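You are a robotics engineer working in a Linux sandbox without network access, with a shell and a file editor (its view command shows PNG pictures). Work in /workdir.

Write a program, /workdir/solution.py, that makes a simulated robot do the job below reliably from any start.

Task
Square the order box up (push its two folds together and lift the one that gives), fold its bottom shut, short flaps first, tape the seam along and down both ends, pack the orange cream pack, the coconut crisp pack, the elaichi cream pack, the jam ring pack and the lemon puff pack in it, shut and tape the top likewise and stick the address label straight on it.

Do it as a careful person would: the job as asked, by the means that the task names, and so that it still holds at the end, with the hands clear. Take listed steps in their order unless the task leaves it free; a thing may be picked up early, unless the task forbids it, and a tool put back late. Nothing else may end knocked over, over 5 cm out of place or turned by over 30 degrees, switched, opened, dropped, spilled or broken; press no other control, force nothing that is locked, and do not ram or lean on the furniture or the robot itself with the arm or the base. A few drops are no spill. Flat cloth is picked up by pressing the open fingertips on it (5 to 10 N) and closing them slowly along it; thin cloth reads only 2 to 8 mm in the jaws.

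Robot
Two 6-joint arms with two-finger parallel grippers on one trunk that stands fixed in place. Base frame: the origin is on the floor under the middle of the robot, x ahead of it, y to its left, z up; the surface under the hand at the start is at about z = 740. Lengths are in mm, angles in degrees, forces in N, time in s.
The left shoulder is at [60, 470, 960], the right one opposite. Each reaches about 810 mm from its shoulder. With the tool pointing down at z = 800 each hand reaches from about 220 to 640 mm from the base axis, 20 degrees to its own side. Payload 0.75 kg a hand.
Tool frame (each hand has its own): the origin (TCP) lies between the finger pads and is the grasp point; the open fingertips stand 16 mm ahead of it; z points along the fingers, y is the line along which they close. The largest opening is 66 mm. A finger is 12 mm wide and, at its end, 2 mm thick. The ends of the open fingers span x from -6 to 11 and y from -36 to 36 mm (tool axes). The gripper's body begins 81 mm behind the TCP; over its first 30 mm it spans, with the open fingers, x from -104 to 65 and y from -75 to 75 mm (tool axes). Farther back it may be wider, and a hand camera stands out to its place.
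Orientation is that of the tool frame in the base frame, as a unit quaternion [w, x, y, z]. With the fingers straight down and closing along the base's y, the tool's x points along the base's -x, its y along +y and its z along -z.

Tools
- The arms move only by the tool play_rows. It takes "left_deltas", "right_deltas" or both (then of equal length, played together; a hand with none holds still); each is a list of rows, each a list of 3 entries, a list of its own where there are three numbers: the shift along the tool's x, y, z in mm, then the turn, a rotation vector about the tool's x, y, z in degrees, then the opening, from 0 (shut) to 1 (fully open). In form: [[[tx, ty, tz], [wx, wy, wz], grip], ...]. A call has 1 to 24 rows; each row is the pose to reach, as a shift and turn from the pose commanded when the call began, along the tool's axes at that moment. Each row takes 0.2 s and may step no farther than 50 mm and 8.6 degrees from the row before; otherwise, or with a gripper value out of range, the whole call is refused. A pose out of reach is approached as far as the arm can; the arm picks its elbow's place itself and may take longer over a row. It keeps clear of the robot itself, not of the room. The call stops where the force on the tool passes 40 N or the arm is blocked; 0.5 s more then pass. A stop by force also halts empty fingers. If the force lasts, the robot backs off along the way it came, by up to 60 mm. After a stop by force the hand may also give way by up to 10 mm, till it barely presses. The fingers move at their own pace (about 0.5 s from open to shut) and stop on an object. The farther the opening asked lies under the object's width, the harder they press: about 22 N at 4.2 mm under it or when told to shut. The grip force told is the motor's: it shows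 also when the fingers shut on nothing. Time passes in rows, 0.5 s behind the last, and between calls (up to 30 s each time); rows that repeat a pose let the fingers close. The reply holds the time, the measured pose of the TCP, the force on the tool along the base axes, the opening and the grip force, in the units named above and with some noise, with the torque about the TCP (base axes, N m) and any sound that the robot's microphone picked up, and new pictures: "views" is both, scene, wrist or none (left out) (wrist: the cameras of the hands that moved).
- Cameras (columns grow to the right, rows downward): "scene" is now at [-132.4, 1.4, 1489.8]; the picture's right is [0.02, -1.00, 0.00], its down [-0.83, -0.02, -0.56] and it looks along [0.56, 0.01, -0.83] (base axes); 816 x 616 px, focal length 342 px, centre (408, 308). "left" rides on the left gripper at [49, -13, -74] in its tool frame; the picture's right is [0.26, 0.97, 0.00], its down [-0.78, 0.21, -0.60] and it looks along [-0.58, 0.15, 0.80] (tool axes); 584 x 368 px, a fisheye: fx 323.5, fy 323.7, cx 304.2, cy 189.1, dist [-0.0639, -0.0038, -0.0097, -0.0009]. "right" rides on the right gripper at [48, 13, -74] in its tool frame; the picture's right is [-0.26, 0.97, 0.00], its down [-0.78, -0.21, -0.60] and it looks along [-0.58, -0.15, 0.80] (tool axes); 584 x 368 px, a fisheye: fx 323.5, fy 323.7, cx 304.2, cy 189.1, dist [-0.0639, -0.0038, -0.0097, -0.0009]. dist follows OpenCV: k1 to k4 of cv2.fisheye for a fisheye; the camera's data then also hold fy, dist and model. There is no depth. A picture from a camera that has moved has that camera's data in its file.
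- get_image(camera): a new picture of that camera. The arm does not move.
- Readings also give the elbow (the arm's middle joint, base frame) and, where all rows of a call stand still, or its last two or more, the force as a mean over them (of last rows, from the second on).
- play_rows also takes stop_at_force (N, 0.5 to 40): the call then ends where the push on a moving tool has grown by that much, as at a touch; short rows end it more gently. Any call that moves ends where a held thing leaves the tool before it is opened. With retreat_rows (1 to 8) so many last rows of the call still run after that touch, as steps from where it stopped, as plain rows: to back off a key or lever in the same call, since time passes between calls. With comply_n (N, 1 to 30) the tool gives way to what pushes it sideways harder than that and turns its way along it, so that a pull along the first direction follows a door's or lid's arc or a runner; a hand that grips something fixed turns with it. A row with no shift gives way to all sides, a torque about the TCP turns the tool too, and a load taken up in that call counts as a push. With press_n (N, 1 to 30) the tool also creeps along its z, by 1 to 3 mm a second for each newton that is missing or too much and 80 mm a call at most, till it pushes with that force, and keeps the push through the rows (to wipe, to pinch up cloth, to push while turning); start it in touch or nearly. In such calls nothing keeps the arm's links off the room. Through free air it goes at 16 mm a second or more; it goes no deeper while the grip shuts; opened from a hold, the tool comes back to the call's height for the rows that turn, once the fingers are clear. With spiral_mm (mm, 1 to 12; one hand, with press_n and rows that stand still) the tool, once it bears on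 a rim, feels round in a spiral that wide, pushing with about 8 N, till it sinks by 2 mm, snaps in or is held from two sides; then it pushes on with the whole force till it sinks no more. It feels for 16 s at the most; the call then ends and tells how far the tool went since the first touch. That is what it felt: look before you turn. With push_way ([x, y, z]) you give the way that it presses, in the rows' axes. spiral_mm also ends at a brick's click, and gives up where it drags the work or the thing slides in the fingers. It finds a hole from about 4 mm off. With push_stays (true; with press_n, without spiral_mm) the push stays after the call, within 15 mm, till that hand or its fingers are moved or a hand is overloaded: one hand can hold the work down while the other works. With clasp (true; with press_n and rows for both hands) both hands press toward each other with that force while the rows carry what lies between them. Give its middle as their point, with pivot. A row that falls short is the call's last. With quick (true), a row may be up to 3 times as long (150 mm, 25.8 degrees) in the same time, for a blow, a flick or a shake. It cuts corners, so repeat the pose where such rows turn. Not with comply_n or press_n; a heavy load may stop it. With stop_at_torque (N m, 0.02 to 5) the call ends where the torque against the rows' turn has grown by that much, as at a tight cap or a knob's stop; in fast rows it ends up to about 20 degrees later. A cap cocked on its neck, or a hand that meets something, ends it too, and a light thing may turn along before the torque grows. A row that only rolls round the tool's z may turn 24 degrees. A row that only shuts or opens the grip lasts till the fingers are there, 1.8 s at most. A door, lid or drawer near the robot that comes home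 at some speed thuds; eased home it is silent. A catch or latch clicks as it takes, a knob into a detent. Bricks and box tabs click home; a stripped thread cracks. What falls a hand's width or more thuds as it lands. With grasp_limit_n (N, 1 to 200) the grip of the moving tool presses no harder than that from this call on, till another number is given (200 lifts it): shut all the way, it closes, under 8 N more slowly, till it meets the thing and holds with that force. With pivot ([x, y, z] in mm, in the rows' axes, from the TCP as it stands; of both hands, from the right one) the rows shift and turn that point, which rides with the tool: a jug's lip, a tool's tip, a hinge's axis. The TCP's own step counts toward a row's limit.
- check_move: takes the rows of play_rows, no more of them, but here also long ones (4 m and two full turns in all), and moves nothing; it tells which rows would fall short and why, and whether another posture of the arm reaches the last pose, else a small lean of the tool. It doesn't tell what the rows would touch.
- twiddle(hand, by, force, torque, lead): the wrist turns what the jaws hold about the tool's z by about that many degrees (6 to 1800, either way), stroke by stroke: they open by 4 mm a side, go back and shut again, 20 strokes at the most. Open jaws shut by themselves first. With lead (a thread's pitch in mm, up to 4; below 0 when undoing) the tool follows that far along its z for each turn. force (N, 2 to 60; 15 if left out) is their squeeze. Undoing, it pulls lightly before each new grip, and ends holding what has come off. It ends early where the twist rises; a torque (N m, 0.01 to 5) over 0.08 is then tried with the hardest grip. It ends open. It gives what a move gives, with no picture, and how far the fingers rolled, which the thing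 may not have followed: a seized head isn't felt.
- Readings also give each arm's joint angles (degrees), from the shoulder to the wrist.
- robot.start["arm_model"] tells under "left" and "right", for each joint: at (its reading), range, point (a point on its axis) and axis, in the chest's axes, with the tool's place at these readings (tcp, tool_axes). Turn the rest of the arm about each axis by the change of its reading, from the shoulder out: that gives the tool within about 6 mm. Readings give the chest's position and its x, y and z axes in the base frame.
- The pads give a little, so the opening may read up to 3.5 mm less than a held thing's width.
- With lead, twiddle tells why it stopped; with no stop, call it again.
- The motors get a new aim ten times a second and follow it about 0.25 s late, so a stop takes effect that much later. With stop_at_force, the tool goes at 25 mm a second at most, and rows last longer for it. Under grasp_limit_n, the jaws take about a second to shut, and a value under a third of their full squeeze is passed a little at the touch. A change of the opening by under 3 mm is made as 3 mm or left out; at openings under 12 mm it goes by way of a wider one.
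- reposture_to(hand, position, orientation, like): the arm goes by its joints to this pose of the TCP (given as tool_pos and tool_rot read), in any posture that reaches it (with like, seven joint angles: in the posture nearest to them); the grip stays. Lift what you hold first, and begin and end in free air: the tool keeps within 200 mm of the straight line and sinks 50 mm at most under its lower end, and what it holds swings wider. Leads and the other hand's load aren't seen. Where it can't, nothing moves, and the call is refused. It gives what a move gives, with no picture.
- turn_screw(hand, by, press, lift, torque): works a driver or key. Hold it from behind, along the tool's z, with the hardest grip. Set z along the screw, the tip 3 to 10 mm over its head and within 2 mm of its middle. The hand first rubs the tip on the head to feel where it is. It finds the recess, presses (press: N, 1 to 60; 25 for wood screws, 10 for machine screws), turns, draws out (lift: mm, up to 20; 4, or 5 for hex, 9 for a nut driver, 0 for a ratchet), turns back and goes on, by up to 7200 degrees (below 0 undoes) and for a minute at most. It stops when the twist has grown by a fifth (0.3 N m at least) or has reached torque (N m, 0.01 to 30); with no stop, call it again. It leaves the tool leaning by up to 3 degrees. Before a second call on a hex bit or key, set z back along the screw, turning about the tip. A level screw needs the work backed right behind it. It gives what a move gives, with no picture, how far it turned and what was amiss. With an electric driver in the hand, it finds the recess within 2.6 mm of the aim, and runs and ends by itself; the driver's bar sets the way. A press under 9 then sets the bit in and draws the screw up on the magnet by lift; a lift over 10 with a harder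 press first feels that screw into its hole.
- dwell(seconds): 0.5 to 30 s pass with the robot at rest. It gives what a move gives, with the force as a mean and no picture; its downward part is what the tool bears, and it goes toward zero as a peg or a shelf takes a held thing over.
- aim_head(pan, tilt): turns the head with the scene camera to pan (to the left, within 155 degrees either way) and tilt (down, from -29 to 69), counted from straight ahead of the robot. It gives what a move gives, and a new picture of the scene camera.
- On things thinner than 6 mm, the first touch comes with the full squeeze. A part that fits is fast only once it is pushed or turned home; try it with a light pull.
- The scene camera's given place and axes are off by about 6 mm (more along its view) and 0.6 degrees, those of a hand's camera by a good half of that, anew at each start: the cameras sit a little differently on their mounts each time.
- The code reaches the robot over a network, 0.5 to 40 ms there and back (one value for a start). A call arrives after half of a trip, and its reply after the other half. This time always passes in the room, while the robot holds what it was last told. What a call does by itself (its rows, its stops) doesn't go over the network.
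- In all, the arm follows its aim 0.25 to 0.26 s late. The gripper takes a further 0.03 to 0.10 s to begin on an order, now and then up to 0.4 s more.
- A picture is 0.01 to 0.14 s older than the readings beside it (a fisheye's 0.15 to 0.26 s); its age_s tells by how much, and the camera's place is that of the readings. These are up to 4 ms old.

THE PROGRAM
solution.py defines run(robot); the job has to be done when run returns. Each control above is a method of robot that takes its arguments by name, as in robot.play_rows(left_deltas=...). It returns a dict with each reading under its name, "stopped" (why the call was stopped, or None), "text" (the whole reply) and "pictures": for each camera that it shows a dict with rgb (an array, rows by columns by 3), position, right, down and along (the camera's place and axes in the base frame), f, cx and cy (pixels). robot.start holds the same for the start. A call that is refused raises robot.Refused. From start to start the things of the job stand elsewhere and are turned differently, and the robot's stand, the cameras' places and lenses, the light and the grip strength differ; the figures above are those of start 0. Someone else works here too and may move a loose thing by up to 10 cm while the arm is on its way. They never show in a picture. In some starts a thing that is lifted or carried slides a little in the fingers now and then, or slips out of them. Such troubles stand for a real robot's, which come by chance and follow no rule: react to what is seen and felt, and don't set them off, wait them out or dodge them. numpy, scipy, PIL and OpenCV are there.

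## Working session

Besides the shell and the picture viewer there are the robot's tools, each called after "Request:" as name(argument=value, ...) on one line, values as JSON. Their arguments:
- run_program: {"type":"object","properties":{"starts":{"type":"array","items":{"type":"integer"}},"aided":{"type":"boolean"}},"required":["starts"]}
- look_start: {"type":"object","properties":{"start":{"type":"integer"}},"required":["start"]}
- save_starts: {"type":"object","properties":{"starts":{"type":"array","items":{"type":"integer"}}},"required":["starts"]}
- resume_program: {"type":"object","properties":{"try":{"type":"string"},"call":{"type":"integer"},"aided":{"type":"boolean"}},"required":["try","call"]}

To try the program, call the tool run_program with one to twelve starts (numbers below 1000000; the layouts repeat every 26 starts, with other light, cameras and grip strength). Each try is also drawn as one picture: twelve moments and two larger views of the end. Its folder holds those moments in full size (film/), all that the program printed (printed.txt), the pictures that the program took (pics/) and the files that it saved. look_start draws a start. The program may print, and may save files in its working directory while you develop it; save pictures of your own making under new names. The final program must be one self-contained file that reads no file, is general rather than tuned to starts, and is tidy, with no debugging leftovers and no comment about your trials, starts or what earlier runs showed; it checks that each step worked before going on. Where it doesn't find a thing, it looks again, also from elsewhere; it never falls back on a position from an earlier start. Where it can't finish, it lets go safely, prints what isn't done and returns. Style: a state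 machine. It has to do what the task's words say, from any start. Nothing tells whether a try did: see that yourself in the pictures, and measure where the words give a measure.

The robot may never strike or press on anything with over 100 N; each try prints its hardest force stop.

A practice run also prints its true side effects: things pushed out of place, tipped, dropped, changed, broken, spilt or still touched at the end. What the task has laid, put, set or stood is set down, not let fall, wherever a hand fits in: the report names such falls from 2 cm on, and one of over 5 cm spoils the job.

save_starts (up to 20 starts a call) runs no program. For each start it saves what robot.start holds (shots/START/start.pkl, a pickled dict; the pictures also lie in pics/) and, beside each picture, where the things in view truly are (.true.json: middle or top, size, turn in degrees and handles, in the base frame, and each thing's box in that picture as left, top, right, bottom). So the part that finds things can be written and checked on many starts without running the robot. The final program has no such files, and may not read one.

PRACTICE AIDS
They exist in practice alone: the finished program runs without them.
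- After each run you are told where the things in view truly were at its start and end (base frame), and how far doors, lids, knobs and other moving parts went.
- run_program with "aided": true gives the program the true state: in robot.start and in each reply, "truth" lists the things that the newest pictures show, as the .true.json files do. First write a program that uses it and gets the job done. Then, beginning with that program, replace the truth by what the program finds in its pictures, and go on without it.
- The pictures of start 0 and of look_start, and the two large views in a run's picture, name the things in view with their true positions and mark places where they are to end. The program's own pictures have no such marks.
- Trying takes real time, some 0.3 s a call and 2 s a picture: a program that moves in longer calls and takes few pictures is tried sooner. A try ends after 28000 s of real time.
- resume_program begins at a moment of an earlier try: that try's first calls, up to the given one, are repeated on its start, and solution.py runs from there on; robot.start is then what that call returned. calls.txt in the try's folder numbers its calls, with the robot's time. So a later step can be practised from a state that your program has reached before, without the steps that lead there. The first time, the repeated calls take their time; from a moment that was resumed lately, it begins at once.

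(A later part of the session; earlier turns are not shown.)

```bash
cd /workdir; cat src/h_job.py | sed -n 480,800p
```

```text
            self.left.hold(None)
            self.expect(box.ajar)
            raise Trouble('the long flaps have not gone down')
        self.done(f'shut its {box.end}')
        self.bare = [up_first_end, onto_seam, along_seam, down_last_end]
        return self.tape_seam

    def bend_short_flaps(self, box):
        """Bends both short flaps of the empty box well past shut, so that they stay."""
        def short(*values):
            return [on_short_flap(box, side, *values) for side in (1, -1)]

        way = sweep(short, [(0, 0, 90, 25), *SHORT_FOLD, *OVERBEND])
        self.approach_both(short(0, 0, 90, 25), *way)
        self.body.both(*way, step=10)
        self.body.call('dwell', seconds=20)
        self.body.both(*[short(*key) for key in SHORT_RETURN], step=15)
        self.expect(replace(box, bottom=(0, 88, 0, 88)))
        self.rest()
        self.see_box()
        if min(self.see_flaps(1, 3)) < 78:
            raise Trouble('a short flap has sprung back')

    def start_long_flaps(self, box):
        beside, way = on_long_flaps(box, 0, 0, 17), sweep(partial(on_long_flaps, box), LONG_FOLD)
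        self.approach_both([raised(pose, Z * 40) for pose in beside], beside, *way)
        self.body.both(beside)
        self.body.both(on_long_flaps(box, 0), *way[:5], step=10)

    def pin_short_flaps(self, box):
        """The packs are under the right short flap, so the right hand keeps it down till a long flap is over it."""
        body, left, right = self.body, self.left, self.right
        along = box.level_axes[0]
        folding = [(0, 0, 90, 25), *SHORT_FOLD]
        way = sweep(lambda *values: (on_short_flap(box, 1, *values), pinning_short_flap(box, *values)), folding)
        bend = sweep(partial(on_short_flap, box, 1), [SHORT_FOLD[-1], *OVERBEND])
        self.approach({left: [on_short_flap(box, 1, *folding[0]), *(pair[0] for pair in way), *bend],
                       right: [pinning_short_flap(box, *folding[0]), *(pair[1] for pair in way)]})
        body.both(*way, step=10)
        body.go(left, *bend, step=10)
        body.go(right, pinning_short_flap(box, 90, 6, 25), pinning_short_flap(box, 94, 16, 25), step=7)
        body.call('dwell', seconds=12)
        body.go(left, *[on_short_flap(box, 1, *key) for key in SHORT_RETURN], step=15)
        self.expect(replace(box, top=(0, 88, 0, 90)))
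        for arm, side in ((left, -1), (right, 1)):
            if arm is right:
                body.lift_off(right, Z * 25, Z * 110 - along * 50)
            long = partial(on_long_flap, box, side)
            way = sweep(long, LONG_FOLD)
            body.grip(arm, way[0][2], wait=1)
            reach(body, arm, [raised(long(0, 0, 17), Z * 40), long(0, 0, 17), *way])
            body.go(arm, long(0, 0, 17))
            body.go(arm, long(0, 0), *way[:5], step=10)

    def hold_seam(self):
        """Puts the left hand astride the seam, unless it is there."""
        pose = on_long_flap(self.box, -1, 90, 15)
        if self.left.holds == 'flaps' and self.left.grip > 0.5:
            return
        if self.left.holds == 'flaps':
            self.body.lift_off(self.left, Z * 25)
            self.body.go(self.left, raised(pose, Z * 25))
        else:
            self.approach({self.left: [raised(pose, Z * 60), pose]})
        self.body.go(self.left, raised(pose, FREE), pose, step=10)
        self.left.hold('flaps')

    def release_flaps(self):
        if self.left.holds == 'flaps':
            self.left.hold(None)
            self.body.lift_off(self.left, Z * 50)
        self.rest(self.left)

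    def lay_tape(self, stretch, rips):
        """Lays a stretch if it is still bare, a second time if too little tape is heard to come off; tells if it caught."""
        for again in (0, 1):
            hover, *keys = stretch(8 + 2 * again)
            self.roll_tape(hover)
            if stretch is up_first_end:
                self.see_gun_in_hand()
            elif stretch is onto_seam:
                twisted = self.see_roller()
                keys = [(spot + twisted, *more) for spot, *more in keys]
            elif stretch is along_seam:
                self.see_roller()
            else:                                       # the weaker the grip, the lower the roller hangs
                higher = (0, 12, 20)[(self.attempt + again) % 3]
                keys[:2] = [(spot, height + higher, *more) for spot, height, *more in keys[:2]]
            if stretch not in self.bare or self.roll_tape(*keys) >= rips:
                return True
        return False

    def tape_seam(self):
        body, right = self.body, self.right
        self.put_gun_aside()
        if not self.see_box().is_at(TAPE_SITE, 50, 6):
            self.release_flaps()
            if getattr(self.see_box(self.box.ajar), self.box.end) != SHUT:
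                return self.present_box
            self.place_box(TAPE_SITE, 15, 3)
        self.hold_seam()
        self.take_gun()
        box = self.see_box()
        if self.gun_sag(self.edges.view) > 21:
            raise Trouble('the tape gun has slid down in the jaws')
        self.turn_gun(hanging=True)
        self.lay_tape(up_first_end, 1)
        if not self.lay_tape(onto_seam, 2):
            raise Trouble('the tape has not caught on the flaps')
        self.roll_tape((-50, 36, -10))
        body.lift_off(self.left, Z * 20)
        body.go(self.left, beside_seam(box, gap=25))
        body.go(self.left, beside_seam(box), beside_seam(box, 18), step=10)
        body.glide(right, postures(right.shoulder, *self.roller(-50, 40, 24)[:2])[1], 5)
        self.lay_tape(along_seam, 3)
        self.roll_tape((124, 36, 50))
        self.lay_tape(down_last_end, 1)
        self.roll_tape((208, 30, 48), (208, 70, 45))
        return self.check_tape

    def check_tape(self):
        self.release_flaps()
        self.put_gun_aside()
        self.rest()
        box, top = self.see_box(self.box.ajar), self.edges.view
        along, across = box.level_axes
        seam = np.outer(range(-118, 120, 4), along)
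        if getattr(box, box.end) != SHUT:
            print('The flaps have sprung open.')
            self.to_do.insert(0, f'shut its {box.end}')
            return self.shut_flaps
        end = peek(self.body, self.right, box.lid - 134 * along - 20 * Z, along - Z * 0.9, 220)
        self.rest()
        down = np.outer(range(12, 42, 3), -Z)
        spots = {up_first_end: (end, down - 134 * along), onto_seam: (top, seam[:18]), along_seam: (top, seam[18:]),
                 down_last_end: (top, down + 134 * along)}
        self.bare = [stretch for stretch, (view, points) in spots.items()
                     if np.count_nonzero(~taped(view, box.lid + points, across)) > 1]
        if self.bare:
            print('Tape is missing:', ', '.join(stretch.__name__.replace('_', ' ') for stretch in self.bare))
            return self.tape_seam
        self.done(f'tape its {box.end}')
        return self.stand_upright if box.end == 'bottom' else self.take_label

    def stand_upright(self):
        if self.see_box(replace(self.box, roll=UPRIGHT)).roll != UPRIGHT:
            self.place_box(ROLL_SITE, 25, 6)
            self.roll_box(UPRIGHT, PACK_SITE)
            self.rest()
            if self.see_box(replace(self.box, roll=BOTTOM_UP)).roll != UPRIGHT:
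                raise Trouble('the box has not turned')
        return self.pack

    def pack(self):
        body, arm = self.body, self.left
        name = next(iter(self.packs))
        down, spot, level = PACK_SLOTS[list(PACKS).index(name)]
        if arm.holds != 'pack' or arm.opening < 42:
            arm.hold(None)
            self.see_box()
            self.place_box(PACK_SITE, 25, 6)
            self.rest(self.right)
            self.take_pack(name)
        box = self.see_box()
        along, across = box.level_axes

        def inside(where, height, grip=None):
            return on_pack(vec(box.x, box.y, TABLE + height) + along * where - across * 10, across, grip)

        height = level + 33
        way = [inside(max(down, -10), 255), inside(down, height + 50), inside(down, height + 4), inside(spot, height + 4), inside(spot, height)]
        self.approach({arm: way})
        body.go(arm, way[1])
        body.go(arm, *way[2:], step=10)
        if arm.opening < 42:
            raise Trouble(f'the {name} has slipped out')
        arm.hold(None)
        body.grip(arm, 0.8)
        body.go(arm, inside(spot, height + 50), step=15)
        body.go(arm, inside(max(spot, -10), 255))
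        del self.packs[name]
        self.done(f'pack the {name}')
        return self.pack if self.packs else self.present_box

    def take_pack(self, name):
        body, arm = self.body, self.left
        pack = self.see_pack(name)
        way = pack.axes[:, 0] * np.sign(pack.axes[:, 0] @ vec(-0.5, 1, 0))
        body.grip(arm, 0.87, wait=1)
        high = vec(min(pack.p[0], 520), pack.p[1], PACK_LEVEL + 228)
        reach(body, arm, [on_pack(pack.p + Z * 120 + way * 60, way), on_pack(pack.p, way), on_pack(high, way)])
        seen = find_pack(body.look(arm), name, pack.p - 100, pack.p + 100)
        if seen is None or np.linalg.norm(seen.p - pack.p) > 25:
            raise Trouble(f'the {name} has been moved')
        way = seen.axes[:, 0] * np.sign(seen.axes[:, 0] @ way)
        grasp = seen.p + Z * 13 + way * ((pack.p - seen.p) @ way)
        body.go(arm, on_pack(grasp + Z * 42, way))
        self.confirm(f'the {name}', arm, [(PACKS[name], PACK_SHAPE)], seen, 7)
        body.go(arm, on_pack(grasp, way), step=12)
        body.grip(arm, 0.6)
        if not 42 < arm.opening < 52:
            body.grip(arm, 0.87)
            raise Trouble(f'the {name} is not in the jaws')
        del body.blocks[name]
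        p, R = arm.goal
        arm.hold('pack', 1.2, PACK_GRASP, PACK_GRASP, (seen.p - p + PACK_SHAPE @ seen.axes.T) @ R, -R[2])
        body.go(arm, on_pack(grasp + Z * 30, way), step=10)
        body.go(arm, on_pack(grasp + Z * 70, way), on_pack(high, way))

    def take_label(self):
        body, arm = self.body, self.right
        self.see_box()
        self.place_box(LABEL_SITE, 25, 8)
        self.rest()
        label = self.seek('the label', find_label)
        way = label.axes[:, 0]
        edge = label.p - way * 44
        route = [on_label(edge + Z * up - way * back, way, 22, 0.35) for back, up in ((40, 25), (25, 0), (0, 0), (50, 56), (70, 160))]
        body.grip(arm, 0.35, wait=1)
        reach(body, arm, route)
        body.go(arm, route[1], step=10)
        body.go(arm, route[2], step=6)
        body.grip(arm, 0, wait=4)
        arm.hold('label', corners=lattice((-38, 38), (0, -35), (20, 115)))
        body.go(arm, route[3][:2], step=5)
        body.go(arm, route[4][:2])
        return self.stick_label

    def stick_label(self):
        body, left, right = self.body, self.left, self.right
        box = self.see_box()
        along, across = box.level_axes
        middle = box.lid + across * LABEL_OFF_SEAM

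        def edge(spot, height, grip=None):
            return on_label(middle + along * spot + Z * height, along, 30, grip)

        def finger(spot, aside, force=0.0, gap=0.0):
            return touch(middle + along * spot + across * aside + Z * gap, frame(lean(along, 28), across), HEEL, 0.3, -Z * force)

        arc = [edge(57 - np.sqrt(102 ** 2 - height ** 2), height) for height in (65, 55, 45, 30, 15, 6)]
        self.approach({right: [edge(-28, 110), *arc, edge(-85, 60)], left: [finger(60, 0, gap=110), finger(35, 0), finger(-52, 0)]})
        body.go(right, edge(-28, 80), step=10)
        body.go(right, *arc, step=5, wait=1)
        body.go(left, finger(45, 0, gap=20))
        body.go(left, finger(45, 0), finger(45, 0, 6), finger(0, 0, 6), step=8)
        body.go(right, edge(-45, 8, 0.2), wait=3)
        right.hold(None)
        body.go(right, edge(-75, 8), step=4)
        body.go(right, edge(-100, 60))
        self.rest(right)
        for aside in (0, 22, -22):
            body.go(left, finger(0, aside, gap=8), finger(0, aside), *[finger(spot, aside, 6) for spot in (0, -52, 52)],
                    finger(52, aside), finger(52, aside, gap=8), step=10)
        body.lift_off(left, Z * 60)
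        self.rest()
        self.done('stick the label on')
        return self.return_gun

    def return_gun(self):
        self.take_gun()
        self.put_gun(self.gun_home)
        self.rest()
        self.see_gun()
        if np.linalg.norm(self.gun.p - self.gun_home.p) > 25 or abs(wrap(self.gun.yaw - self.gun_home.yaw)) > 12:
            raise Trouble('the tape gun is not back in its place')
        self.done('put the tape gun back')
        return None


# Angle, force, and distance from the crease and from the flap, along the way of a folding hand.
SHORT_FOLD = [(0, 0, 66, 15), (0, 0, 66, 0), (45, 3.5, 62, 0), (90, 4, 58, 0)]
OVERBEND = [(115, 4.5, 58, 0), (145, 5, 58, 0)]
SHORT_RETURN = [(115, 2), (90, 0), (70, 0), (45, 0, 80), (15, 0, 115)]
LONG_FOLD = [(0, 0), (20, 4.5), (48, 5.5), (70, 6), (85, 7), (90, 7)]


# The stretches of the tape. A key is where the roller is along and over the lid, the gun's slope, and its pushes.
def up_first_end(force):
    return [(-172, 34, -15), (-172, 30, -15), (-172, -42, -15), (-146, -42, -15, 3), *[(-124, height, -15, force) for height in (-42, -22, 8)],
            (-152, 8, -15), (-152, 34, -10)]


def onto_seam(force):
    pressing = [(spot, 12, -10, 0, force) for spot in (-116, -88, -60)]
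    return [(-116, 34, -10), (-116, 30, -10), (-116, 16, -10), *pressing, (-60, 12, -10), (-60, 36, -10)]


def along_seam(force):
    pressing = [(spot, 12, slope, 0, force) for spot, slope in ((-62, 24), (-10, 25), (35, 27), (90, 38), (137, 48))]
    return [(-55, 34, 24), (-62, 30, 24), (-62, 16, 24), *pressing, (130, 16, 50), (126, 36, 50)]


def down_last_end(force):
    return [(172, 28, 60), (166, -2, 66), *[(148, height, 68, -force) for height in (-2, -28)], (176, -28, 60), (180, 0, 58)]


def run(robot):
    Job(robot).run()
```

```bash
cd /workdir; cat src/g_poses.py src/f_things.py
```

```text
# ------------------------------------------------------------- hand poses
# A pose is (position, axes, grip, push). "Along" is the box's length, towards its left end.

FREE = np.zeros(3)
HEEL, TOE = vec(-4, 0, 17), vec(8, 0, 17)               # the two corners of the fingertips
PAD = vec(2, 0, 17)


def lean(side, angle):
    """The way of fingers that point down from a hand leaning over to one side."""
    return -Z * cosd(angle) - unit(side) * sind(angle)


def touch(point, R, contact, grip=None, push=FREE):
    """The pose that puts a point of the tool at a place."""
    return point - R @ contact, R, grip, push


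def raised(pose, shift):
    return pose[0] + shift, pose[1], pose[2], FREE


def sweep(pose, keys, count=5):
    """Poses along straight stretches between lists of a pose function's arguments."""
    return [pose(*values) for one, other in zip(keys, keys[1:]) for values in np.linspace(one, other, count + 1)[1:]]


def on_folds(box, shear, force=0.0, gap=0.0):
    """The left fingertips standing on the table at one fold of the flat box, the right pushing and lifting the other."""
    along, across = box.level_axes
    fold, tilt = vec(box.x, box.y, TABLE) + 130 * along, np.interp(shear, (50, 90), (12, 46))
    chord = -along * (260 + 180 * cosd(shear)) + Z * 176 * (sind(shear) - sind(2))
    out, rise = along * (4 * sind(shear) + gap), Z * np.interp(shear, (20, 70), (4, -5))
    return (touch(fold + out + along * 12 * cosd(tilt), frame(lean(along, tilt), across), HEEL, 0.8,
                  along * (unit(chord) @ along) * force - Z * min(force, 3)),
            touch(fold + chord - out - 8 * along + rise, frame(-Z, -across), TIP * Z, 0.8, -unit(chord) * force))


def on_ridge(box, shear, force=0.0, gap=0.0, lift=0.0):
    """The right hand astride the upper right edge of the lying box: one fingertip on top, the other against the wall."""
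    along = box.level_axes[0]
    ridge = vec(box.x, box.y, TABLE + 8) - along * (134 + 180 * cosd(shear)) + Z * 180 * sind(shear)
    inset = 48 - 22 * np.tan(np.radians(max(shear, 58) - 90))
    return touch(ridge + along * (inset - gap) + Z * lift, frame(lean(-along, 25), along), PAD + 26.5 * Y, 0.8,
                 along * min(force, 2.5) * (shear < 105) - Z * force)


def on_flat(box, shear, force=0.0, lift=0.0):
    """Both hands pressing the lying box flat, to slide it."""
    along, top = box.level_axes[0], vec(box.x, box.y, TABLE + 7 + 180 * sind(shear) + lift)
    return [touch(top + along * spot, turn(Z * (box.yaw + twist)) @ frame(lean(X, 10), Y), HEEL, 0.8, -Z * force)
            for twist, spot in ((-45, 70), (180, -50 - 180 * cosd(shear)))]


def on_corners(box, force=0.0, gap=0.0, lift=0.0):
    """Both hands astride opposite upright edges of the shut box, to slide it."""
    along, across = box.level_axes
    corner, out = along * 134 - across * 94, unit(along - across)
    return [touch(box.lid + side * (corner + out * gap) + Z * lift, frame(lean(side * Y - X / 2, 8), np.cross(side * out, Z)),
                  vec(13, 0, -8), 0.8, -side * out * force) for side in (1, -1)]


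def on_flap_tops(box, grip, lift=0.0):
    """Both hands pinching the upright short flaps from above."""
    along, angles = box.level_axes[0], getattr(box, box.end)[1::2]
    return [(box.centre + side * along * (132 - 76 * sind(angle)) + Z * (49 + 76 * cosd(angle) + lift),
             frame(lean(side * Y - X, max(6, lift / 3)), along), grip, FREE) for side, angle in zip((1, -1), angles)]


def on_ends(middle, yaw, roll, dip, force=0.0, gap=0.0):
    """Both hands clasping the end walls: the left with shut fingers as a pivot, the right with open ones."""
    along, across, _ = turn(Z * yaw).T
    return [touch(middle + side * along * (133 + gap),
                  turn(across * -side * dip) @ turn(along * roll) @ frame(-side * along, side * across), PAD,
                  float(side < 0), -side * along * force) for side in (1, -1)]


def on_short_flap(box, side, angle, force=0.0, radius=58.0, gap=0.0):
    """A hand folding the short flap at one end; it can bend the flap on into the box."""
    along, across = box.level_axes
    end = side * along
    normal = end * cosd(angle) + Z * sind(angle)
    early = np.clip(1 - angle / 60, 0, 1)
    way = lean(end, 15 + 15 * early) if side > 0 else lean(end * (1 - 0.7 * early) + across * early, 15 + 10 * early)
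    point = box.centre + end * 130 + Z * 49 + radius * (Z * cosd(angle) - end * sind(angle)) + normal * (4 + gap)
    return touch(point, frame(way, side * across), TOE + (PAD - TOE) * np.clip((angle - 65) / 25, 0, 1), 0.5, -normal * force)


def pinning_short_flap(box, angle, force=0.0, radius=58.0, gap=0.0):
    """The right hand folding its short flap with shut fingers, which leave room for a long flap."""
    along, across = box.level_axes
    normal = -along * cosd(angle) + Z * sind(angle)
    point = (box.centre - along * 130 + Z * 49 + radius * (Z * cosd(angle) + along * sind(angle)) + normal * (4 + gap)
             + across * np.interp(radius, (25, 58), (12, 0)))
    return touch(point, frame(lean(-along, 30 * (1 - angle / 90)), along), vec(2, 2, 17), 0, -normal * force)


def on_long_flap(box, side, angle, force=0.0, gap=0.0):
    """The left (side -1) or right (side 1) hand folding a long flap; the left ends astride the seam."""
    along, across = box.level_axes
    normal = side * across * cosd(angle) + Z * sind(angle)
    spot = 45 - side * np.interp(angle, (20, 45, 70, 85), (12, 20, 28, 30))
    if side < 0:
        tilt = np.interp(angle, (0, 20, 45, 70, 85, 90), (0, 5, 20, 20, 12, 0))
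        R = turn(along * tilt) @ turn(Z * (min(box.yaw, 130) - 25)) @ frame(lean(X, 35 - angle / 4.5), Y)
        contact = TOE + (HEEL - TOE) * np.clip(angle / 60, 0, 1) - 24 * Y
    else:
        R = frame(lean(across - along * 0.6, 45), along)
        contact = min((HEEL, TOE), key=lambda corner: normal @ R @ corner)
    point = (box.centre + along * spot + side * across * 90 + Z * 53
             + 70 * (Z * cosd(angle) - side * across * sind(angle)) + normal * (4 + gap))
    return touch(point, R, contact, 0.72 * (side < 0), -normal * force)


def on_long_flaps(box, *values):
    return [on_long_flap(box, side, *values) for side in (-1, 1)]


def beside_seam(box, force=0.0, gap=0.0):
    """The left hand holding the box by the far edge of its upper face."""
    along, across = box.level_axes
    R = frame(lean(along / 2 - across, 18), along + across / 2)
    return touch(box.lid + along * 75 - across * 80 + Z * (2 + gap), R, HEEL, 0.1, -Z * force)


def on_handle(gun):
    """The grasp of the gun's handle, aslant so that its end comes to rest against the hand."""
    ahead, aside, _ = gun.axes.T
    return gun.p - gun.axes @ GUN_GRASP - 3 * ahead, frame(lean(-ahead, GUN_SLANT), aside)


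def gun_in_hand(slant, *shift):
    """The held gun's position and axes in the tool frame, from its seat: its slant and its shift along its own axes."""
    axes = turn(Y * (slant + 180))
    return axes @ (GUN_GRASP + shift), axes


def on_pack(point, way, grip=None):
    """The grasp of a pack whose length lies this way."""
    return touch(point, frame(lean(way, 20), np.cross(way, Z)), PACK_GRASP, grip)


def on_label(point, way, dip, grip=None):
    """The grasp of the label's edge, with one finger above it and one below."""
    return touch(point, frame(way * cosd(dip) - Z * sind(dip), Z), TIP * Z, grip)


GUN_GRASP, GUN_SLANT, GUN_SEAT = vec(54, 17.3, 10), 30.0, vec(33, 0, 0, 0)
PACK_GRASP = vec(2, 0, 13)


# --------------------------------------------------- seeing the other things

WOOD = vec(150, 119, 85)
# Hue from and to, saturation from and to, and brightness from and to, once the wood looks like WOOD.
COLOURS = {'red': (-20, 9, 0.5, 1, 35, 999), 'tape': (18, 40, 0.58, 1, 45, 999), 'orange': (4, 34, 0.68, 1, 70, 999),
           'yellow': (43, 85, 0.5, 1, 45, 999), 'green': (95, 140, 0.35, 1, 60, 999), 'tray': (140, 175, 0.3, 1, 25, 130),
           'white': (-180, 180, 0, 0.22, 135, 999), 'robot': (-180, 180, 0, 0.35, 0, 85)}
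PACKS = {'orange cream pack': 'orange', 'coconut crisp pack': 'white', 'elaichi cream pack': 'green',
         'jam ring pack': 'red', 'lemon puff pack': 'yellow'}


def circle(radius, count=16):
    angles = np.arange(count) * 360 / count
    return radius * np.column_stack([cosd(angles), sind(angles), 0 * angles])


def cylinder(centre, radius, low, high):
    return np.vstack([circle(radius) + (*centre, z) for z in (low, high)])


# Shapes are lists of a colour and the corners of a convex part. The gun's x runs from its handle to its roll.
PACK_SHAPE = np.vstack([cylinder((0, 0), 23, -52, 52)[:, ::-1], lattice((-67, 67), (-23, 23), [0])])
LABEL_SHAPE = [('white', lattice((-57, 57), (-38, 38), [0]))]
ROLL, ROLLER = vec(34, 7.5, 0), vec(141.5, -50.5, 0)
GUN_SHAPE = [('tape', cylinder(ROLL[:2], 55, -22, 26)), ('red', cylinder(ROLL[:2], 37, 26, 27)),
             ('red', lattice((-153, -33), (-28, -7), (-16, 20)))]
HELD_GUN_SHAPE = [('tape', np.vstack([cylinder(ROLLER[:2], 12, -22, 26), cylinder((27, -46), 1, -22, 26)])),
                  GUN_SHAPE[0], GUN_SHAPE[2]]
GUN_LEVEL, PACK_LEVEL = TABLE + 28, TABLE + 24


@dataclass(frozen=True)
class Place:
    p: np.ndarray
    yaw: float

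    @property
    def axes(self):
        return turn(Z * self.yaw)


def white_balance(views):
    """The gains that give the table's wood its usual colour in one camera's pictures."""
    spots, logs = lattice(range(280, 900, 8), range(-550, 600, 8), [TABLE]), []
    for view in views:
        pixels = np.rint(view.pixel(spots)).astype(int)
        ahead = (spots - view.p) @ view.R[:, 2] > 0.6 * np.linalg.norm(spots - view.p, axis=1)
        columns, rows = pixels[ahead & (pixels >= 0).all(1) & (pixels < view.rgb.shape[1::-1]).all(1)].T
        logs.append(np.log(view.rgb[rows, columns] + 1.0))
    red, green, blue = np.vstack(logs).T
    wood = (red - blue > 0.25) & (np.abs(red - green - 0.27) < 0.23) & (np.abs(red - 4.65) < 0.85)
    if wood.sum() < 200:
        raise Trouble('a camera does not show the table')
    return WOOD / np.exp(np.median(red[wood]) - vec(0, np.median((red - green)[wood]), np.median((red - blue)[wood])))


def coloured(view, colour):
    """1 where a picture has this colour and 0 elsewhere."""
    hsv = cv2.cvtColor(cv2.GaussianBlur((view.rgb * view.gains).astype(np.float32), (0, 0), 0.6), cv2.COLOR_RGB2HSV)
    hsv[..., 0] = wrap(hsv[..., 0])
    limits = np.reshape(COLOURS[colour], (3, 2))
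    return ((hsv >= limits[:, 0]) & (hsv <= limits[:, 1])).all(2).astype(np.float32)


def sample(view, image, points):
    """A picture's values at a grid of points of the room."""
    pixels = view.pixel(points).astype(np.float32)
    return cv2.remap(image, pixels[..., 0], pixels[..., 1], cv2.INTER_LINEAR)


def level_grid(low, high, z, pitch):
    xs, ys = np.meshgrid(np.arange(low[0], high[0], pitch), np.arange(low[1], high[1], pitch), indexing='ij')
    return np.dstack([xs, ys, np.full(xs.shape, float(z))])


def best_bar(grid, mask, length, width, yaws=range(0, 180, 6)):
    """Where on a level grid a bar of this size holds most of a mask, with little of it round about."""
    pitch = grid[1, 0, 0] - grid[0, 0, 0]
    offsets = level_grid(*np.outer((-1, 1), (1, 1)) * (pitch * (int(length * 0.75 / pitch) + 5)) + [[0], [1]], 0, pitch)
    found = []
    for yaw in yaws:
        over = (np.abs(offsets @ turn(Z * yaw))[..., :2] - (length / 2, width / 2)).max(2)
        inside, ring = over < 0, (over > 3) & (over < 18)
        response = cv2.filter2D(mask, -1, inside / inside.sum() - ring / ring.sum(), borderType=cv2.BORDER_CONSTANT)
        found.append((response.max(), yaw, response.argmax()))
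    share, yaw, index = max(found)
    return Place(grid.reshape(-1, 3)[index], yaw), share


class Silhouette:
    """Rates how well a coloured shape covers its colours in a picture; the robot may hide parts of it."""

    def __init__(self, view, shape, p, R, miss=1.0):
        self.view, self.shape = view, shape
        pixels = view.pixel(p + np.vstack([points for _, points in shape]) @ R.T)
        size = np.linalg.norm(p - view.p) / view.focal[0]
        self.corner, self.zoom = pixels.min(0) - 45 / size, size * 1.2
        self.size = np.clip((np.ptp(pixels, axis=0) + 90 / size) * self.zoom, 8, 600).astype(int)
        self.crop = np.column_stack([np.eye(2), -self.corner]) * self.zoom
        seen = 1 - coloured(view, 'robot')
        gains = [coloured(view, colour) * (1 + miss) - miss * seen for colour, _ in shape]
        self.gains = [cv2.warpAffine(gain, self.crop, self.size.tolist()) for gain in gains]

    def cover(self, p, R):
        """The summed agreement and the area of the shape at this pose."""
        parts = np.zeros(self.size[::-1], np.uint8)
        for i, (_, points) in enumerate(self.shape):
            pixels = (self.view.pixel(p + points @ R.T) - self.corner) * self.zoom
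            cv2.fillConvexPoly(parts, cv2.convexHull(np.rint(pixels * 16).astype(np.int32)), i + 1, cv2.LINE_8, 4)
        return sum(gain[parts == i + 1].sum() for i, gain in enumerate(self.gains)), max(1, np.count_nonzero(parts))

    def fit(self, pose, steps):
        """The parameters of pose() that fit best, sought from zero on, and the share of the shape that agrees."""
        best, scale = np.zeros(len(steps)), 1.0
        score, area = self.cover(*pose(best))
        moves = np.array([move for move in np.ndindex((3,) * len(steps)) if 0 < np.count_nonzero(np.subtract(move, 1)) < 3])
        for _ in range(60):
            tries = best + (moves - 1) * steps * scale
            covers = [self.cover(*pose(values)) for values in tries]
            pick = max(range(len(tries)), key=lambda i: covers[i][0])
            if covers[pick][0] > score:
                best, (score, area) = tries[pick], covers[pick]
            elif scale < 0.1:
                break
            else:
                scale /= 2
        return best, score / area


def fit_place(view, shape, place, miss=1.0):
    """Refines where a level thing lies; also gives the share of it that has the right colours."""
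    found, share = Silhouette(view, shape, place.p, place.axes, miss).fit(
        lambda v: (place.p + place.axes @ (v[0], v[1], 0), turn(Z * (place.yaw + v[2]))), vec(6, 6, 4))
    return Place(place.p + place.axes @ (found[0], found[1], 0), place.yaw + found[2]), share


def find_label(view, low=(520, -330), high=(850, 0)):
    """The label on its feeder, or None."""
    grid = level_grid(low, high, LABEL_LEVEL, 2.0)
    place, share = best_bar(grid, sample(view, coloured(view, 'white'), grid), 114, 76, range(-45, 45, 5))
    return fit_place(view, LABEL_SHAPE, place, 0.3)[0] if share > 0.4 else None


def find_gun(view, low=(200, -720), high=(900, 300)):
    """The tape gun lying on the table with its roll up, or None."""
    grid = level_grid(low, high, GUN_LEVEL + 26, 3.0)
    radius = np.linalg.norm(level_grid((-57, -57), (58, 58), 0, 3.0), axis=2)
    core, rim = (cv2.filter2D(sample(view, coloured(view, colour), grid), -1, spot / spot.sum())
                 for colour, spot in (('red', radius < 35), ('tape', np.abs(radius - 47) < 8)))
    if (core * rim).max() < 0.15:
        return None
    roll, red = grid.reshape(-1, 3)[(core * rim).argmax()] - Z * 26, coloured(view, 'red')
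    handles = [roll + (lattice(range(-150, -35, 5), (-24, -17, -10), [0]) - ROLL) @ turn(Z * yaw).T
               for yaw in range(-180, 180, 3)]
    yaw = 3 * cv2.blur(sample(view, red, np.array(handles)).mean(1), (1, 5)).argmax() - 180
    place, share = fit_place(view, GUN_SHAPE, Place(roll - turn(Z * yaw) @ ROLL, yaw))
    return place if share > 0.3 else None


def find_roller(view, pose):
    """The slant and the sideways shift with which pose() puts the roller's black end face on a dark spot; else zeros."""
    face = ROLLER + 27 * Z + np.vstack([circle(3, 8), circle(8, 8)])
    tries = lattice(np.arange(-9, 9.1, 0.4), range(-36, 37, 3), [0])[:, :2]
    poses, red = [pose(*values) for values in tries], np.log(view.rgb[..., 0].astype(np.float32) + 8)
    inner, middle, outer = (sample(view, red, np.array([p + (face + Z * side) @ R.T for p, R in poses])).mean(1)
                            for side in (-8, 0, 8))
    contrast = np.minimum(inner, outer) - middle - ((tries / (30, 100)) ** 2).sum(1)
    return tries[contrast.argmax()] * (contrast.max() > 0.2)


def find_pack(view, name, low, high, keep_off=()):
    """A pack lying on the tray or the table outside the given blocks, or None."""
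    grid = level_grid(low, high, PACK_LEVEL, 3.0)
    mask = sample(view, coloured(view, PACKS[name]), grid)
    for block in keep_off:
        mask[block.distance(grid) < 20] = 0
    place, share = best_bar(grid, mask, 135, 52)
    return fit_place(view, [(PACKS[name], PACK_SHAPE)], place, 0.1)[0] if share > 0.2 else None


def taped(view, spots, across):
    """For each spot of a seam, whether there is tape on both its sides; hidden spots count as taped."""
    bright, warm, _ = chroma(view)
    grid = spots[:, None] + np.outer((-48, -42, 42, 48, -9, -6, 6, 9), across)
    bright, warm, hidden = (sample(view, image, grid) for image in (bright, warm, coloured(view, 'robot')))
    card = hidden[:, :4] < 0.1
    if not card.any():
        return np.ones(len(spots), bool)
    tape = (warm - np.median(warm[:, :4][card]) > 0.25) | (bright - np.median(bright[:, :4][card]) > 0.3)
    return (tape | (cv2.dilate(hidden, np.ones((3, 3))) > 0.1))[:, 4:].reshape(-1, 2, 2).any(2).all(1)
```

```bash
cd /workdir; cat src/d_paths.py src/e_box.py; cat mk.sh o.sh c.sh
```

```text
# ------------------------------------------------------- ways through free air

class Block:
    """A box-shaped piece of the room that the arms keep out of."""

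    def __init__(self, centre, size, axes=np.eye(3)):
        self.centre, self.half, self.axes = np.asarray(centre, float), np.asarray(size, float) / 2, axes

    def distance(self, points):
        over = np.abs((points - self.centre) @ self.axes) - self.half
        return np.linalg.norm(np.maximum(over, 0), axis=-1) + np.minimum(over.max(-1), 0)


FURNITURE = [Block((600, 0, TABLE - 200), (2000, 2000, 400)), Block((-330, 0, 433), (1000, 1400, 800)),
             Block((-170, 0, 1200), (200, 200, 800))]


def lattice(xs, ys, zs):
    return np.stack(np.meshgrid(xs, ys, zs), -1).reshape(-1, 3).astype(float)


PALM = np.vstack([lattice((-22, 22), np.linspace(-76, 76, 7), (-97, -71)), lattice((40, 62), (-24, 24), (-90, -70)),
                  lattice((-42, 20), (-35, 0, 35), (-120, -150, -175, -200)),
                  *(lattice([x], (-23, 23), [z]) for x, z in ((-100, -92), (-117, -117), (-80, -135), (-70, -100)))])
FINGER = vec((-4, 1, 17), (8, 1, 17), (-11, 10, 0), (11, 10, 0), (-19, 20, -25), (16, 20, -25), (-27, 25, -48),
             (27, 25, -48), (-19, 5, -25), (16, 5, -25))


def outline(arm, q):
    """Balls (centres and radii) that cover an arm and what it carries."""
    p, R, joints, _ = chain(arm.shoulder, q)
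    finger = FINGER + Y * arm.grip * 33
    hand = p + np.vstack([PALM, finger, finger * (1, -1, 1), arm.carried]) @ R.T
    links = np.vstack([np.linspace(joints[1], joints[2], 7), np.linspace(joints[2], joints[3], 9)])
    return np.vstack([hand, links]), np.repeat((0.0, 40.0), (len(hand), len(links)))


def clearance(body, arm, q):
    """How far an arm at these joint angles stays from the room and from the other arm."""
    points, radii = outline(arm, q)
    other = body.left if arm is body.right else body.right
    others, other_radii = outline(other, other.goal_q)
    room = min((block.distance(points) - radii).min() for block in FURNITURE + list(body.blocks.values()))
    return min(room, (cdist(points, others) - radii[:, None] - other_radii).min() - 10)


def joint_gap(one, other):
    return np.abs((other - one) * (3, 3, 2, 1, 1, 0.6)).sum(-1)


def leg_is_free(body, arm, one, other):
    """Whether the straight way between two nodes (joint angles, margin) keeps its distance and spares what is carried."""
    count = int(joint_gap(one[0], other[0]) / 7) + 2
    strain = max(MOST_TORQUE, *(arm.torque(q)[1] + 0.1 for q, _ in (one, other)))
    for i in sorted(range(count), key=lambda i: -(i & -i)):
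        q = one[0] + (other[0] - one[0]) * i / count
        margin = min(30, one[1] + 3 * i, other[1] + 3 * (count - i))
        if (clearance(body, arm, q) < margin or (chain(arm.shoulder, q)[1] @ arm.underside)[2] > 0.55
                or arm.torque(q)[1] > strain):
            return False
    return True


def find_way(body, arm, goal):
    """Joint angles to pass through on a free way to the goal: two trees of ways grow towards each other."""
    def node(q):
        return q, min(30, clearance(body, arm, q) - 3)

    def nearest(tree, q):
        return min(tree, key=lambda way: joint_gap(way[-1][0], q))

    def shortened(way):
        last = next(i for i in range(len(way) - 1, 0, -1) if i == 1 or leg_is_free(body, arm, way[0], way[i]))
        return [way[last][0]] + (shortened(way[last:]) if last < len(way) - 1 else [])

    random, ends = np.random.default_rng(0), [node(arm.goal_q), node(goal)]
    if leg_is_free(body, arm, *ends):
        return [goal]
    trees = [[[end]] for end in ends]
    for attempt in range(3000):
        own, other = trees[attempt % 2], trees[1 - attempt % 2]
        q = goal + (arm.goal_q - goal) * random.uniform(0, 1, 2).repeat(3)
        q[:3] += (REST[arm.name][:3] - q[:3]) * random.uniform(0, 1)
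        q = q + random.normal(0, 1, 6) * (15, 12, 12, 25, 25, 25) * min(2, attempt / 30)
        way = nearest(own, q)
        new = node(way[-1][0] + (q - way[-1][0]) * min(1, random.uniform(30, 200) / joint_gap(way[-1][0], q)))
        if joint_room(new[0]) < 8 or abs(new[0][4]) < 10 or new[1] < min(30, way[-1][1] + 5) or arm.torque(new[0])[1] > MOST_TORQUE:
            continue
        if leg_is_free(body, arm, way[-1], new):
            own.append(way + [new])
            rest = nearest(other, new[0])
            if leg_is_free(body, arm, new, rest[-1]):
                way = own[-1] + rest[::-1]
                return shortened(way[::-1] if attempt % 2 else way)
    raise Trouble(f'the {arm.name} arm finds no free way')


def travel(body, arm, goal):
    """Takes an arm to these joint angles without touching anything."""
    for end in find_way(body, arm, goal):
        start = arm.goal_q
        count = int(np.abs((end - start) / (40, 30, 30, 50, 40, 70)).max()) + 1
        for q in np.linspace(start, end, count + 1)[1:]:
            body.swing(arm, q)


def posture_for(arm, route, margin=4):
    """Joint angles for the first pose of a route from which the arm can follow all of it with most room."""
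    rated = []
    for first in postures(arm.shoulder, *route[0][:2]):
        q, room = first, joint_room(first)
        for (p0, R0, *_), (p1, R1, *_) in zip(route, route[1:]):
            twist = turn_of(R0.T @ R1)
            count = int(max(np.linalg.norm(p1 - p0) / 30, np.linalg.norm(twist) / 6)) + 1
            for k in np.linspace(0, 1, count + 1)[1:]:
                found = postures(arm.shoulder, p0 + (p1 - p0) * k, R0 @ turn(twist * k))
                new = min(found, key=lambda near: np.abs(near - q).sum(), default=q + 90)
                room = min(room, joint_room(new), abs(new[4]) - 4, 2 * (22 - np.abs(new - q).max()))
                q = new
        if room > margin:
            rated.append((min(room, 20) - np.abs(first - arm.goal_q).sum() / 100, first))
    if not rated:
        raise Trouble(f'the {arm.name} arm has no posture for {np.round(route[0][0])}')
    return max(rated, key=lambda item: item[0])[1]


def reach(body, arm, route):
    """Takes an arm to the first pose of a route, in a posture that can follow the rest of it."""
    travel(body, arm, posture_for(arm, route))


def peek(body, arm, target, way, distance):
    """A picture of a place from this distance, looking this way with a hand's camera."""
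    along, down = unit(vec(-0.58, 0.15 * arm.side, 0.8)), unit(vec(-0.78, 0.21 * arm.side, -0.6))
    options = []
    for up in (Z, -Z, X, -X, Y, -Y):
        if abs(up @ unit(way)) < 0.9:
            R = frame(way, up) @ frame(along, down).T
            p = target - unit(way) * distance - R @ vec(48.5, -13 * arm.side, -74)
            options += [q for q in postures(arm.shoulder, p, R) if joint_room(q) > 6 and clearance(body, arm, q) > 25]
    if not options:
        raise Trouble(f'the {arm.name} arm cannot look at {np.round(target)}')
    travel(body, arm, min(options, key=lambda q: np.abs(q - arm.q).sum()))
    return body.look(arm)


# ------------------------------------------------------------ seeing the box

UPRIGHT, LYING, BOTTOM_UP = 0, 90, 180
OPEN, SHUT = (0, 0, 0, 0), (90, 90, 90, 90)
FLAP = 91.0


@dataclass(frozen=True)
class Box:
    """The order box. Its axes are its length, front to back, and bottom to top.

    Walls and flaps are listed as front, left, back, right; a flap is open at 0 and shut at 90 degrees."""
    x: float
    y: float
    yaw: float
    roll: float = LYING
    shear: float = 90.0
    bottom: tuple = OPEN
    top: tuple = OPEN

    @cached_property
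    def axes(self):
        return turn(Z * self.yaw) @ turn(X * self.roll)

    @cached_property
    def panels(self):
        """The four corners of each wall and each flap, with the box resting on the table."""
        side = vec(-cosd(self.shear), sind(self.shear), 0) * 180
        folds = [vec(-130, -90, 0), vec(130, -90, 0), vec(130, -90, 0) + side, vec(-130, -90, 0) + side]
        walls, flaps = [], []
        for i in range(4):
            out = np.cross(unit(folds[(i + 1) % 4] - folds[i]), Z)
            a, b = folds[i] + 2 * out, folds[(i + 1) % 4] + 2 * out
            half = Z * (49 if i % 2 else 53)
            walls.append([a - half, b - half, b + half, a + half])
            for up, angle in ((-1, self.bottom[i]), (1, self.top[i])):
                reach = FLAP * (Z * up * cosd(angle) - out * sind(angle))
                flaps.append([a + up * half, a + up * half + reach, b + up * half + reach, b + up * half])
        corners = np.array(walls + flaps) @ self.axes.T
        return corners + vec(self.x, self.y, TABLE + 2 * (self.roll != BOTTOM_UP) - corners[..., 2].min())

    @property
    def centre(self):
        return self.panels[0].mean(0) + 92 * self.axes[:, 1]

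    @property
    def level_axes(self):
        """The directions along and across the box on the table."""
        return turn(Z * self.yaw).T[:2]

    @property
    def end(self):
        """Which end is up."""
        return 'bottom' if self.roll == BOTTOM_UP else 'top'

    @property
    def lid(self):
        """The middle of the upper face."""
        return self.centre + Z * (180 * sind(self.shear) - 87 if self.roll == LYING else 55)

    @property
    def block(self):
        axes = turn(Z * self.yaw)
        corners = self.panels.reshape(-1, 3) @ axes
        return Block(axes @ (corners.min(0) + corners.max(0)) / 2, np.ptp(corners, axis=0) + 4, axes)

    @property
    def ajar(self):
        """The box with its long flaps sprung back after they were shut."""
        return replace(self, **{self.end: (50, 88, 50, 88)})

    @property
    def site(self):
        return self.x, self.y, self.yaw

    def at(self, site, part=1.0):
        """The box after this part of the way to a site (x, y, yaw)."""
        return replace(self, x=self.x + (site[0] - self.x) * part, y=self.y + (site[1] - self.y) * part,
                       yaw=self.yaw + (site[2] - self.yaw) * part)

    def is_at(self, site, mm, degrees):
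        return np.hypot(self.x - site[0], self.y - site[1]) < mm and abs(self.yaw - site[2]) < degrees

    def hides(self, eye, points):
        """Which points lie behind the card as seen from the eye."""
        origin = self.panels[:, 0]
        sides = self.panels[:, [1, 3]] - origin[:, None]
        sizes = np.linalg.norm(sides, axis=2)
        normal = np.cross(sides[:, 0], sides[:, 1]) / sizes.prod(1)[:, None]
        rays = points - eye
        depth = ((origin - eye) * normal).sum(1) / (rays @ normal.T + 1e-9)
        hits = np.einsum('npk,psk->nps', eye + depth[..., None] * rays[:, None] - origin, sides) / sizes
        behind = np.abs(np.einsum('npk,pk->np', points[:, None] - origin, normal)) > 3
        return (behind & (depth < 1) & (depth > 0) & ((hits > 1) & (hits < sizes - 1)).all(2)).any(1)

    def edges(self, eye, pitch=10.0):
        """The ends of short pieces of the edges and creases that can be seen from the eye."""
        pieces = []
        for corners in self.panels:
            for a, b in zip(corners[:3], corners[1:]):
                marks = np.linspace(a, b, int(np.linalg.norm(b - a) / pitch) + 1)
                pieces.append(np.stack([marks[:-1], marks[1:]], 1))
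        pieces = np.concatenate(pieces)
        return pieces[~self.hides(eye, pieces.mean(1))]

    def with_flap(self, end, i, angle):
        angles = list(getattr(self, end))
        angles[i] = angle
        return replace(self, **{end: tuple(angles)})


def chroma(view):
    """Log brightness, warmth (red over blue) and redness (red over green) of each pixel."""
    log = np.log(view.rgb.astype(np.float32) + 4)
    return log.mean(2), log[..., 0] - log[..., 2], log[..., 0] - log[..., 1]


class EdgeMap:
    """How clearly a picture shows an edge or a thin line, at each pixel and in each of 16 directions."""

    def __init__(self, view):
        self.view = view
        bright, warm, _ = chroma(view)
        rows, columns = np.mgrid[-10:11, -10:11].astype(np.float32)
        fine = []
        for angle in np.arange(16) * 180 / 16:
            along, across = columns * cosd(angle) + rows * sind(angle), rows * cosd(angle) - columns * sind(angle)
            bell = np.exp(-along ** 2 / 32 - across ** 2 / 2.4)
            step, line = bell * across, bell * (across ** 2 - (bell * across ** 2).sum() / bell.sum())
            energy = np.sqrt(sum((weight * cv2.filter2D(channel, -1, kernel / np.abs(kernel).sum())) ** 2
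                                 for channel, kernel, weight in ((bright, step, 1), (bright, line, 1.3), (warm, step, 2))))
            strength = energy / (energy + 0.04)
            fine.append(strength - cv2.GaussianBlur(strength, (0, 0), 4))
        self.fine = np.array(fine)
        self.wide = np.array([cv2.GaussianBlur(cv2.dilate(layer, np.ones((3, 3))), (0, 0), 1.2) for layer in fine])

    def outline(self, box, pitch=10.0):
        """A box's visible pieces of edge, and the pixels that each stands for; overlapping ones share them."""
        pieces = box.edges(self.view.p, pitch)
        ends = self.view.pixel(pieces)
        run, middle = ends[:, 1] - ends[:, 0], ends.mean(1)
        length = np.linalg.norm(run, axis=1) + 1e-6
        way, apart = run / length[:, None], middle[None] - middle[:, None]
        along = np.abs((apart * way[:, None]).sum(2))
        across = apart[..., 0] * way[:, None, 1] - apart[..., 1] * way[:, None, 0]
        overlap = np.clip((length + length[:, None]) / 2 - along, 0, np.minimum(length, length[:, None]))
        shared = (overlap * np.exp(-across ** 2 / 8) * (way @ way.T) ** 16).sum(1)
        return pieces, length ** 2 / shared

    def strength(self, pieces, maps):
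        ends = self.view.pixel(pieces)
        run, middle = ends[..., 1, :] - ends[..., 0, :], ends.mean(-2)
        layer = np.rint(np.arctan2(run[..., 1], run[..., 0]) * 16 / np.pi) % 16
        return map_coordinates(maps, [layer, middle[..., 1], middle[..., 0]], order=1)

    def rate(self, box):
        pieces, weights = self.outline(box)
        return (self.strength(pieces, self.fine) - 0.06) @ weights

    def clarity(self, box):
        pieces, weights = self.outline(box)
        return self.strength(pieces, self.fine) @ weights / weights.sum()

    def settle(self, box, reach=4.0):
        """Shifts and turns a box till its edges lie on those of the picture."""
        (pieces, weights), middle = self.outline(box), vec(box.x, box.y, 0)
        steps, best = lattice(*[(-1, 0, 1)] * 3) * (1, 1, 0.4), np.zeros(3)
        while reach > 0.2:
            tries = best + steps * reach
            turns = Rotation.from_rotvec(tries[:, 2:] * Z, degrees=True).as_matrix()
            moved = np.einsum('tij,nej->tnei', turns, pieces - middle) + (middle + tries * (1, 1, 0))[:, None, None]
            pick = (self.strength(moved, self.fine) @ weights).argmax()
            best, reach = tries[pick], reach * (0.5 if pick == 13 else 0.95)
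        return replace(box, x=box.x + best[0], y=box.y + best[1], yaw=box.yaw + best[2])

    def search(self, box, reach, swing):
        """The best place for a box of this shape within a reach (mm) and a swing (degrees) of where it is given."""
        shifts = lattice(*[np.arange(-reach, reach + 1, 8)] * 2, [0])
        found = []
        for yaw in box.yaw + np.arange(-swing, swing + 1, 3):
            pieces, weights = self.outline(replace(box, yaw=yaw), 30)
            scores = (self.strength(pieces + shifts[:, None, None], self.wide) - 0.1) @ weights
            found += [(scores[i], box.x + shifts[i, 0], box.y + shifts[i, 1], yaw) for i in scores.argsort()[-2:]]
        return max((self.settle(replace(box, x=x, y=y, yaw=yaw)) for _, x, y, yaw in sorted(found)[-5:]), key=self.rate)

    def fit_flaps(self, box, end, which, angles=range(-12, 150, 3)):
        for i in which:
            box = max((box.with_flap(end, i, angle) for angle in angles), key=self.rate)
        return box

    def fit_shear(self, box, angles):
        return max((replace(box, shear=angle) for angle in angles), key=self.rate)
#!/bin/bash
# mk.sh "args of dev()" -> writes the dev solution.py
./build.sh; printf 'import sys; sys.path.insert(0,"/workdir")\nfrom tap import *\n%b\ndef run(robot): dev(robot,%s)\n' "$2" "$1" > /workdir/solution.py
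#!/bin/bash
# o.sh [run]: the dev log of a run
D=${1:+$(ls -d /workdir/runs/$1* | tail -1)}; D=${D:-$(ls -d /workdir/runs/* | tail -1)}; ln -sfn $D /workdir/last; echo $D; cut -c1-${W:-200} $D/out.txt | sed -E 's/ b\(0 0 0 0\)//g; s/ t\(0 0 0 0\)//g; s/ b\(90 90 90 90\)/ B/g; s/ t\(90 90 90 90\)/ T/g; s/ lag\([^)]*\)//g; s/ F\([^)]*\)//g' | tail -${N:-70}
#!/bin/bash
# c.sh from to: the call log of the last run
awk -v a=$1 -v b=$2 '$1>=a && $1<=b' /workdir/last/calls.log | grep -v "${X:- swing }" | sed -E 's/ b\(0 0 0 0\)//g; s/ t\(0 0 0 0\)//g; s/ b\(90 90 90 90\)/ B/g; s/ t\(90 90 90 90\)/ T/g; s/ F\([^)]*\)//g; s/^([0-9]+) [^ ]*\/([a-z_]+:[0-9]+) /\1 \2 /' | cut -c1-${W:-230}
```

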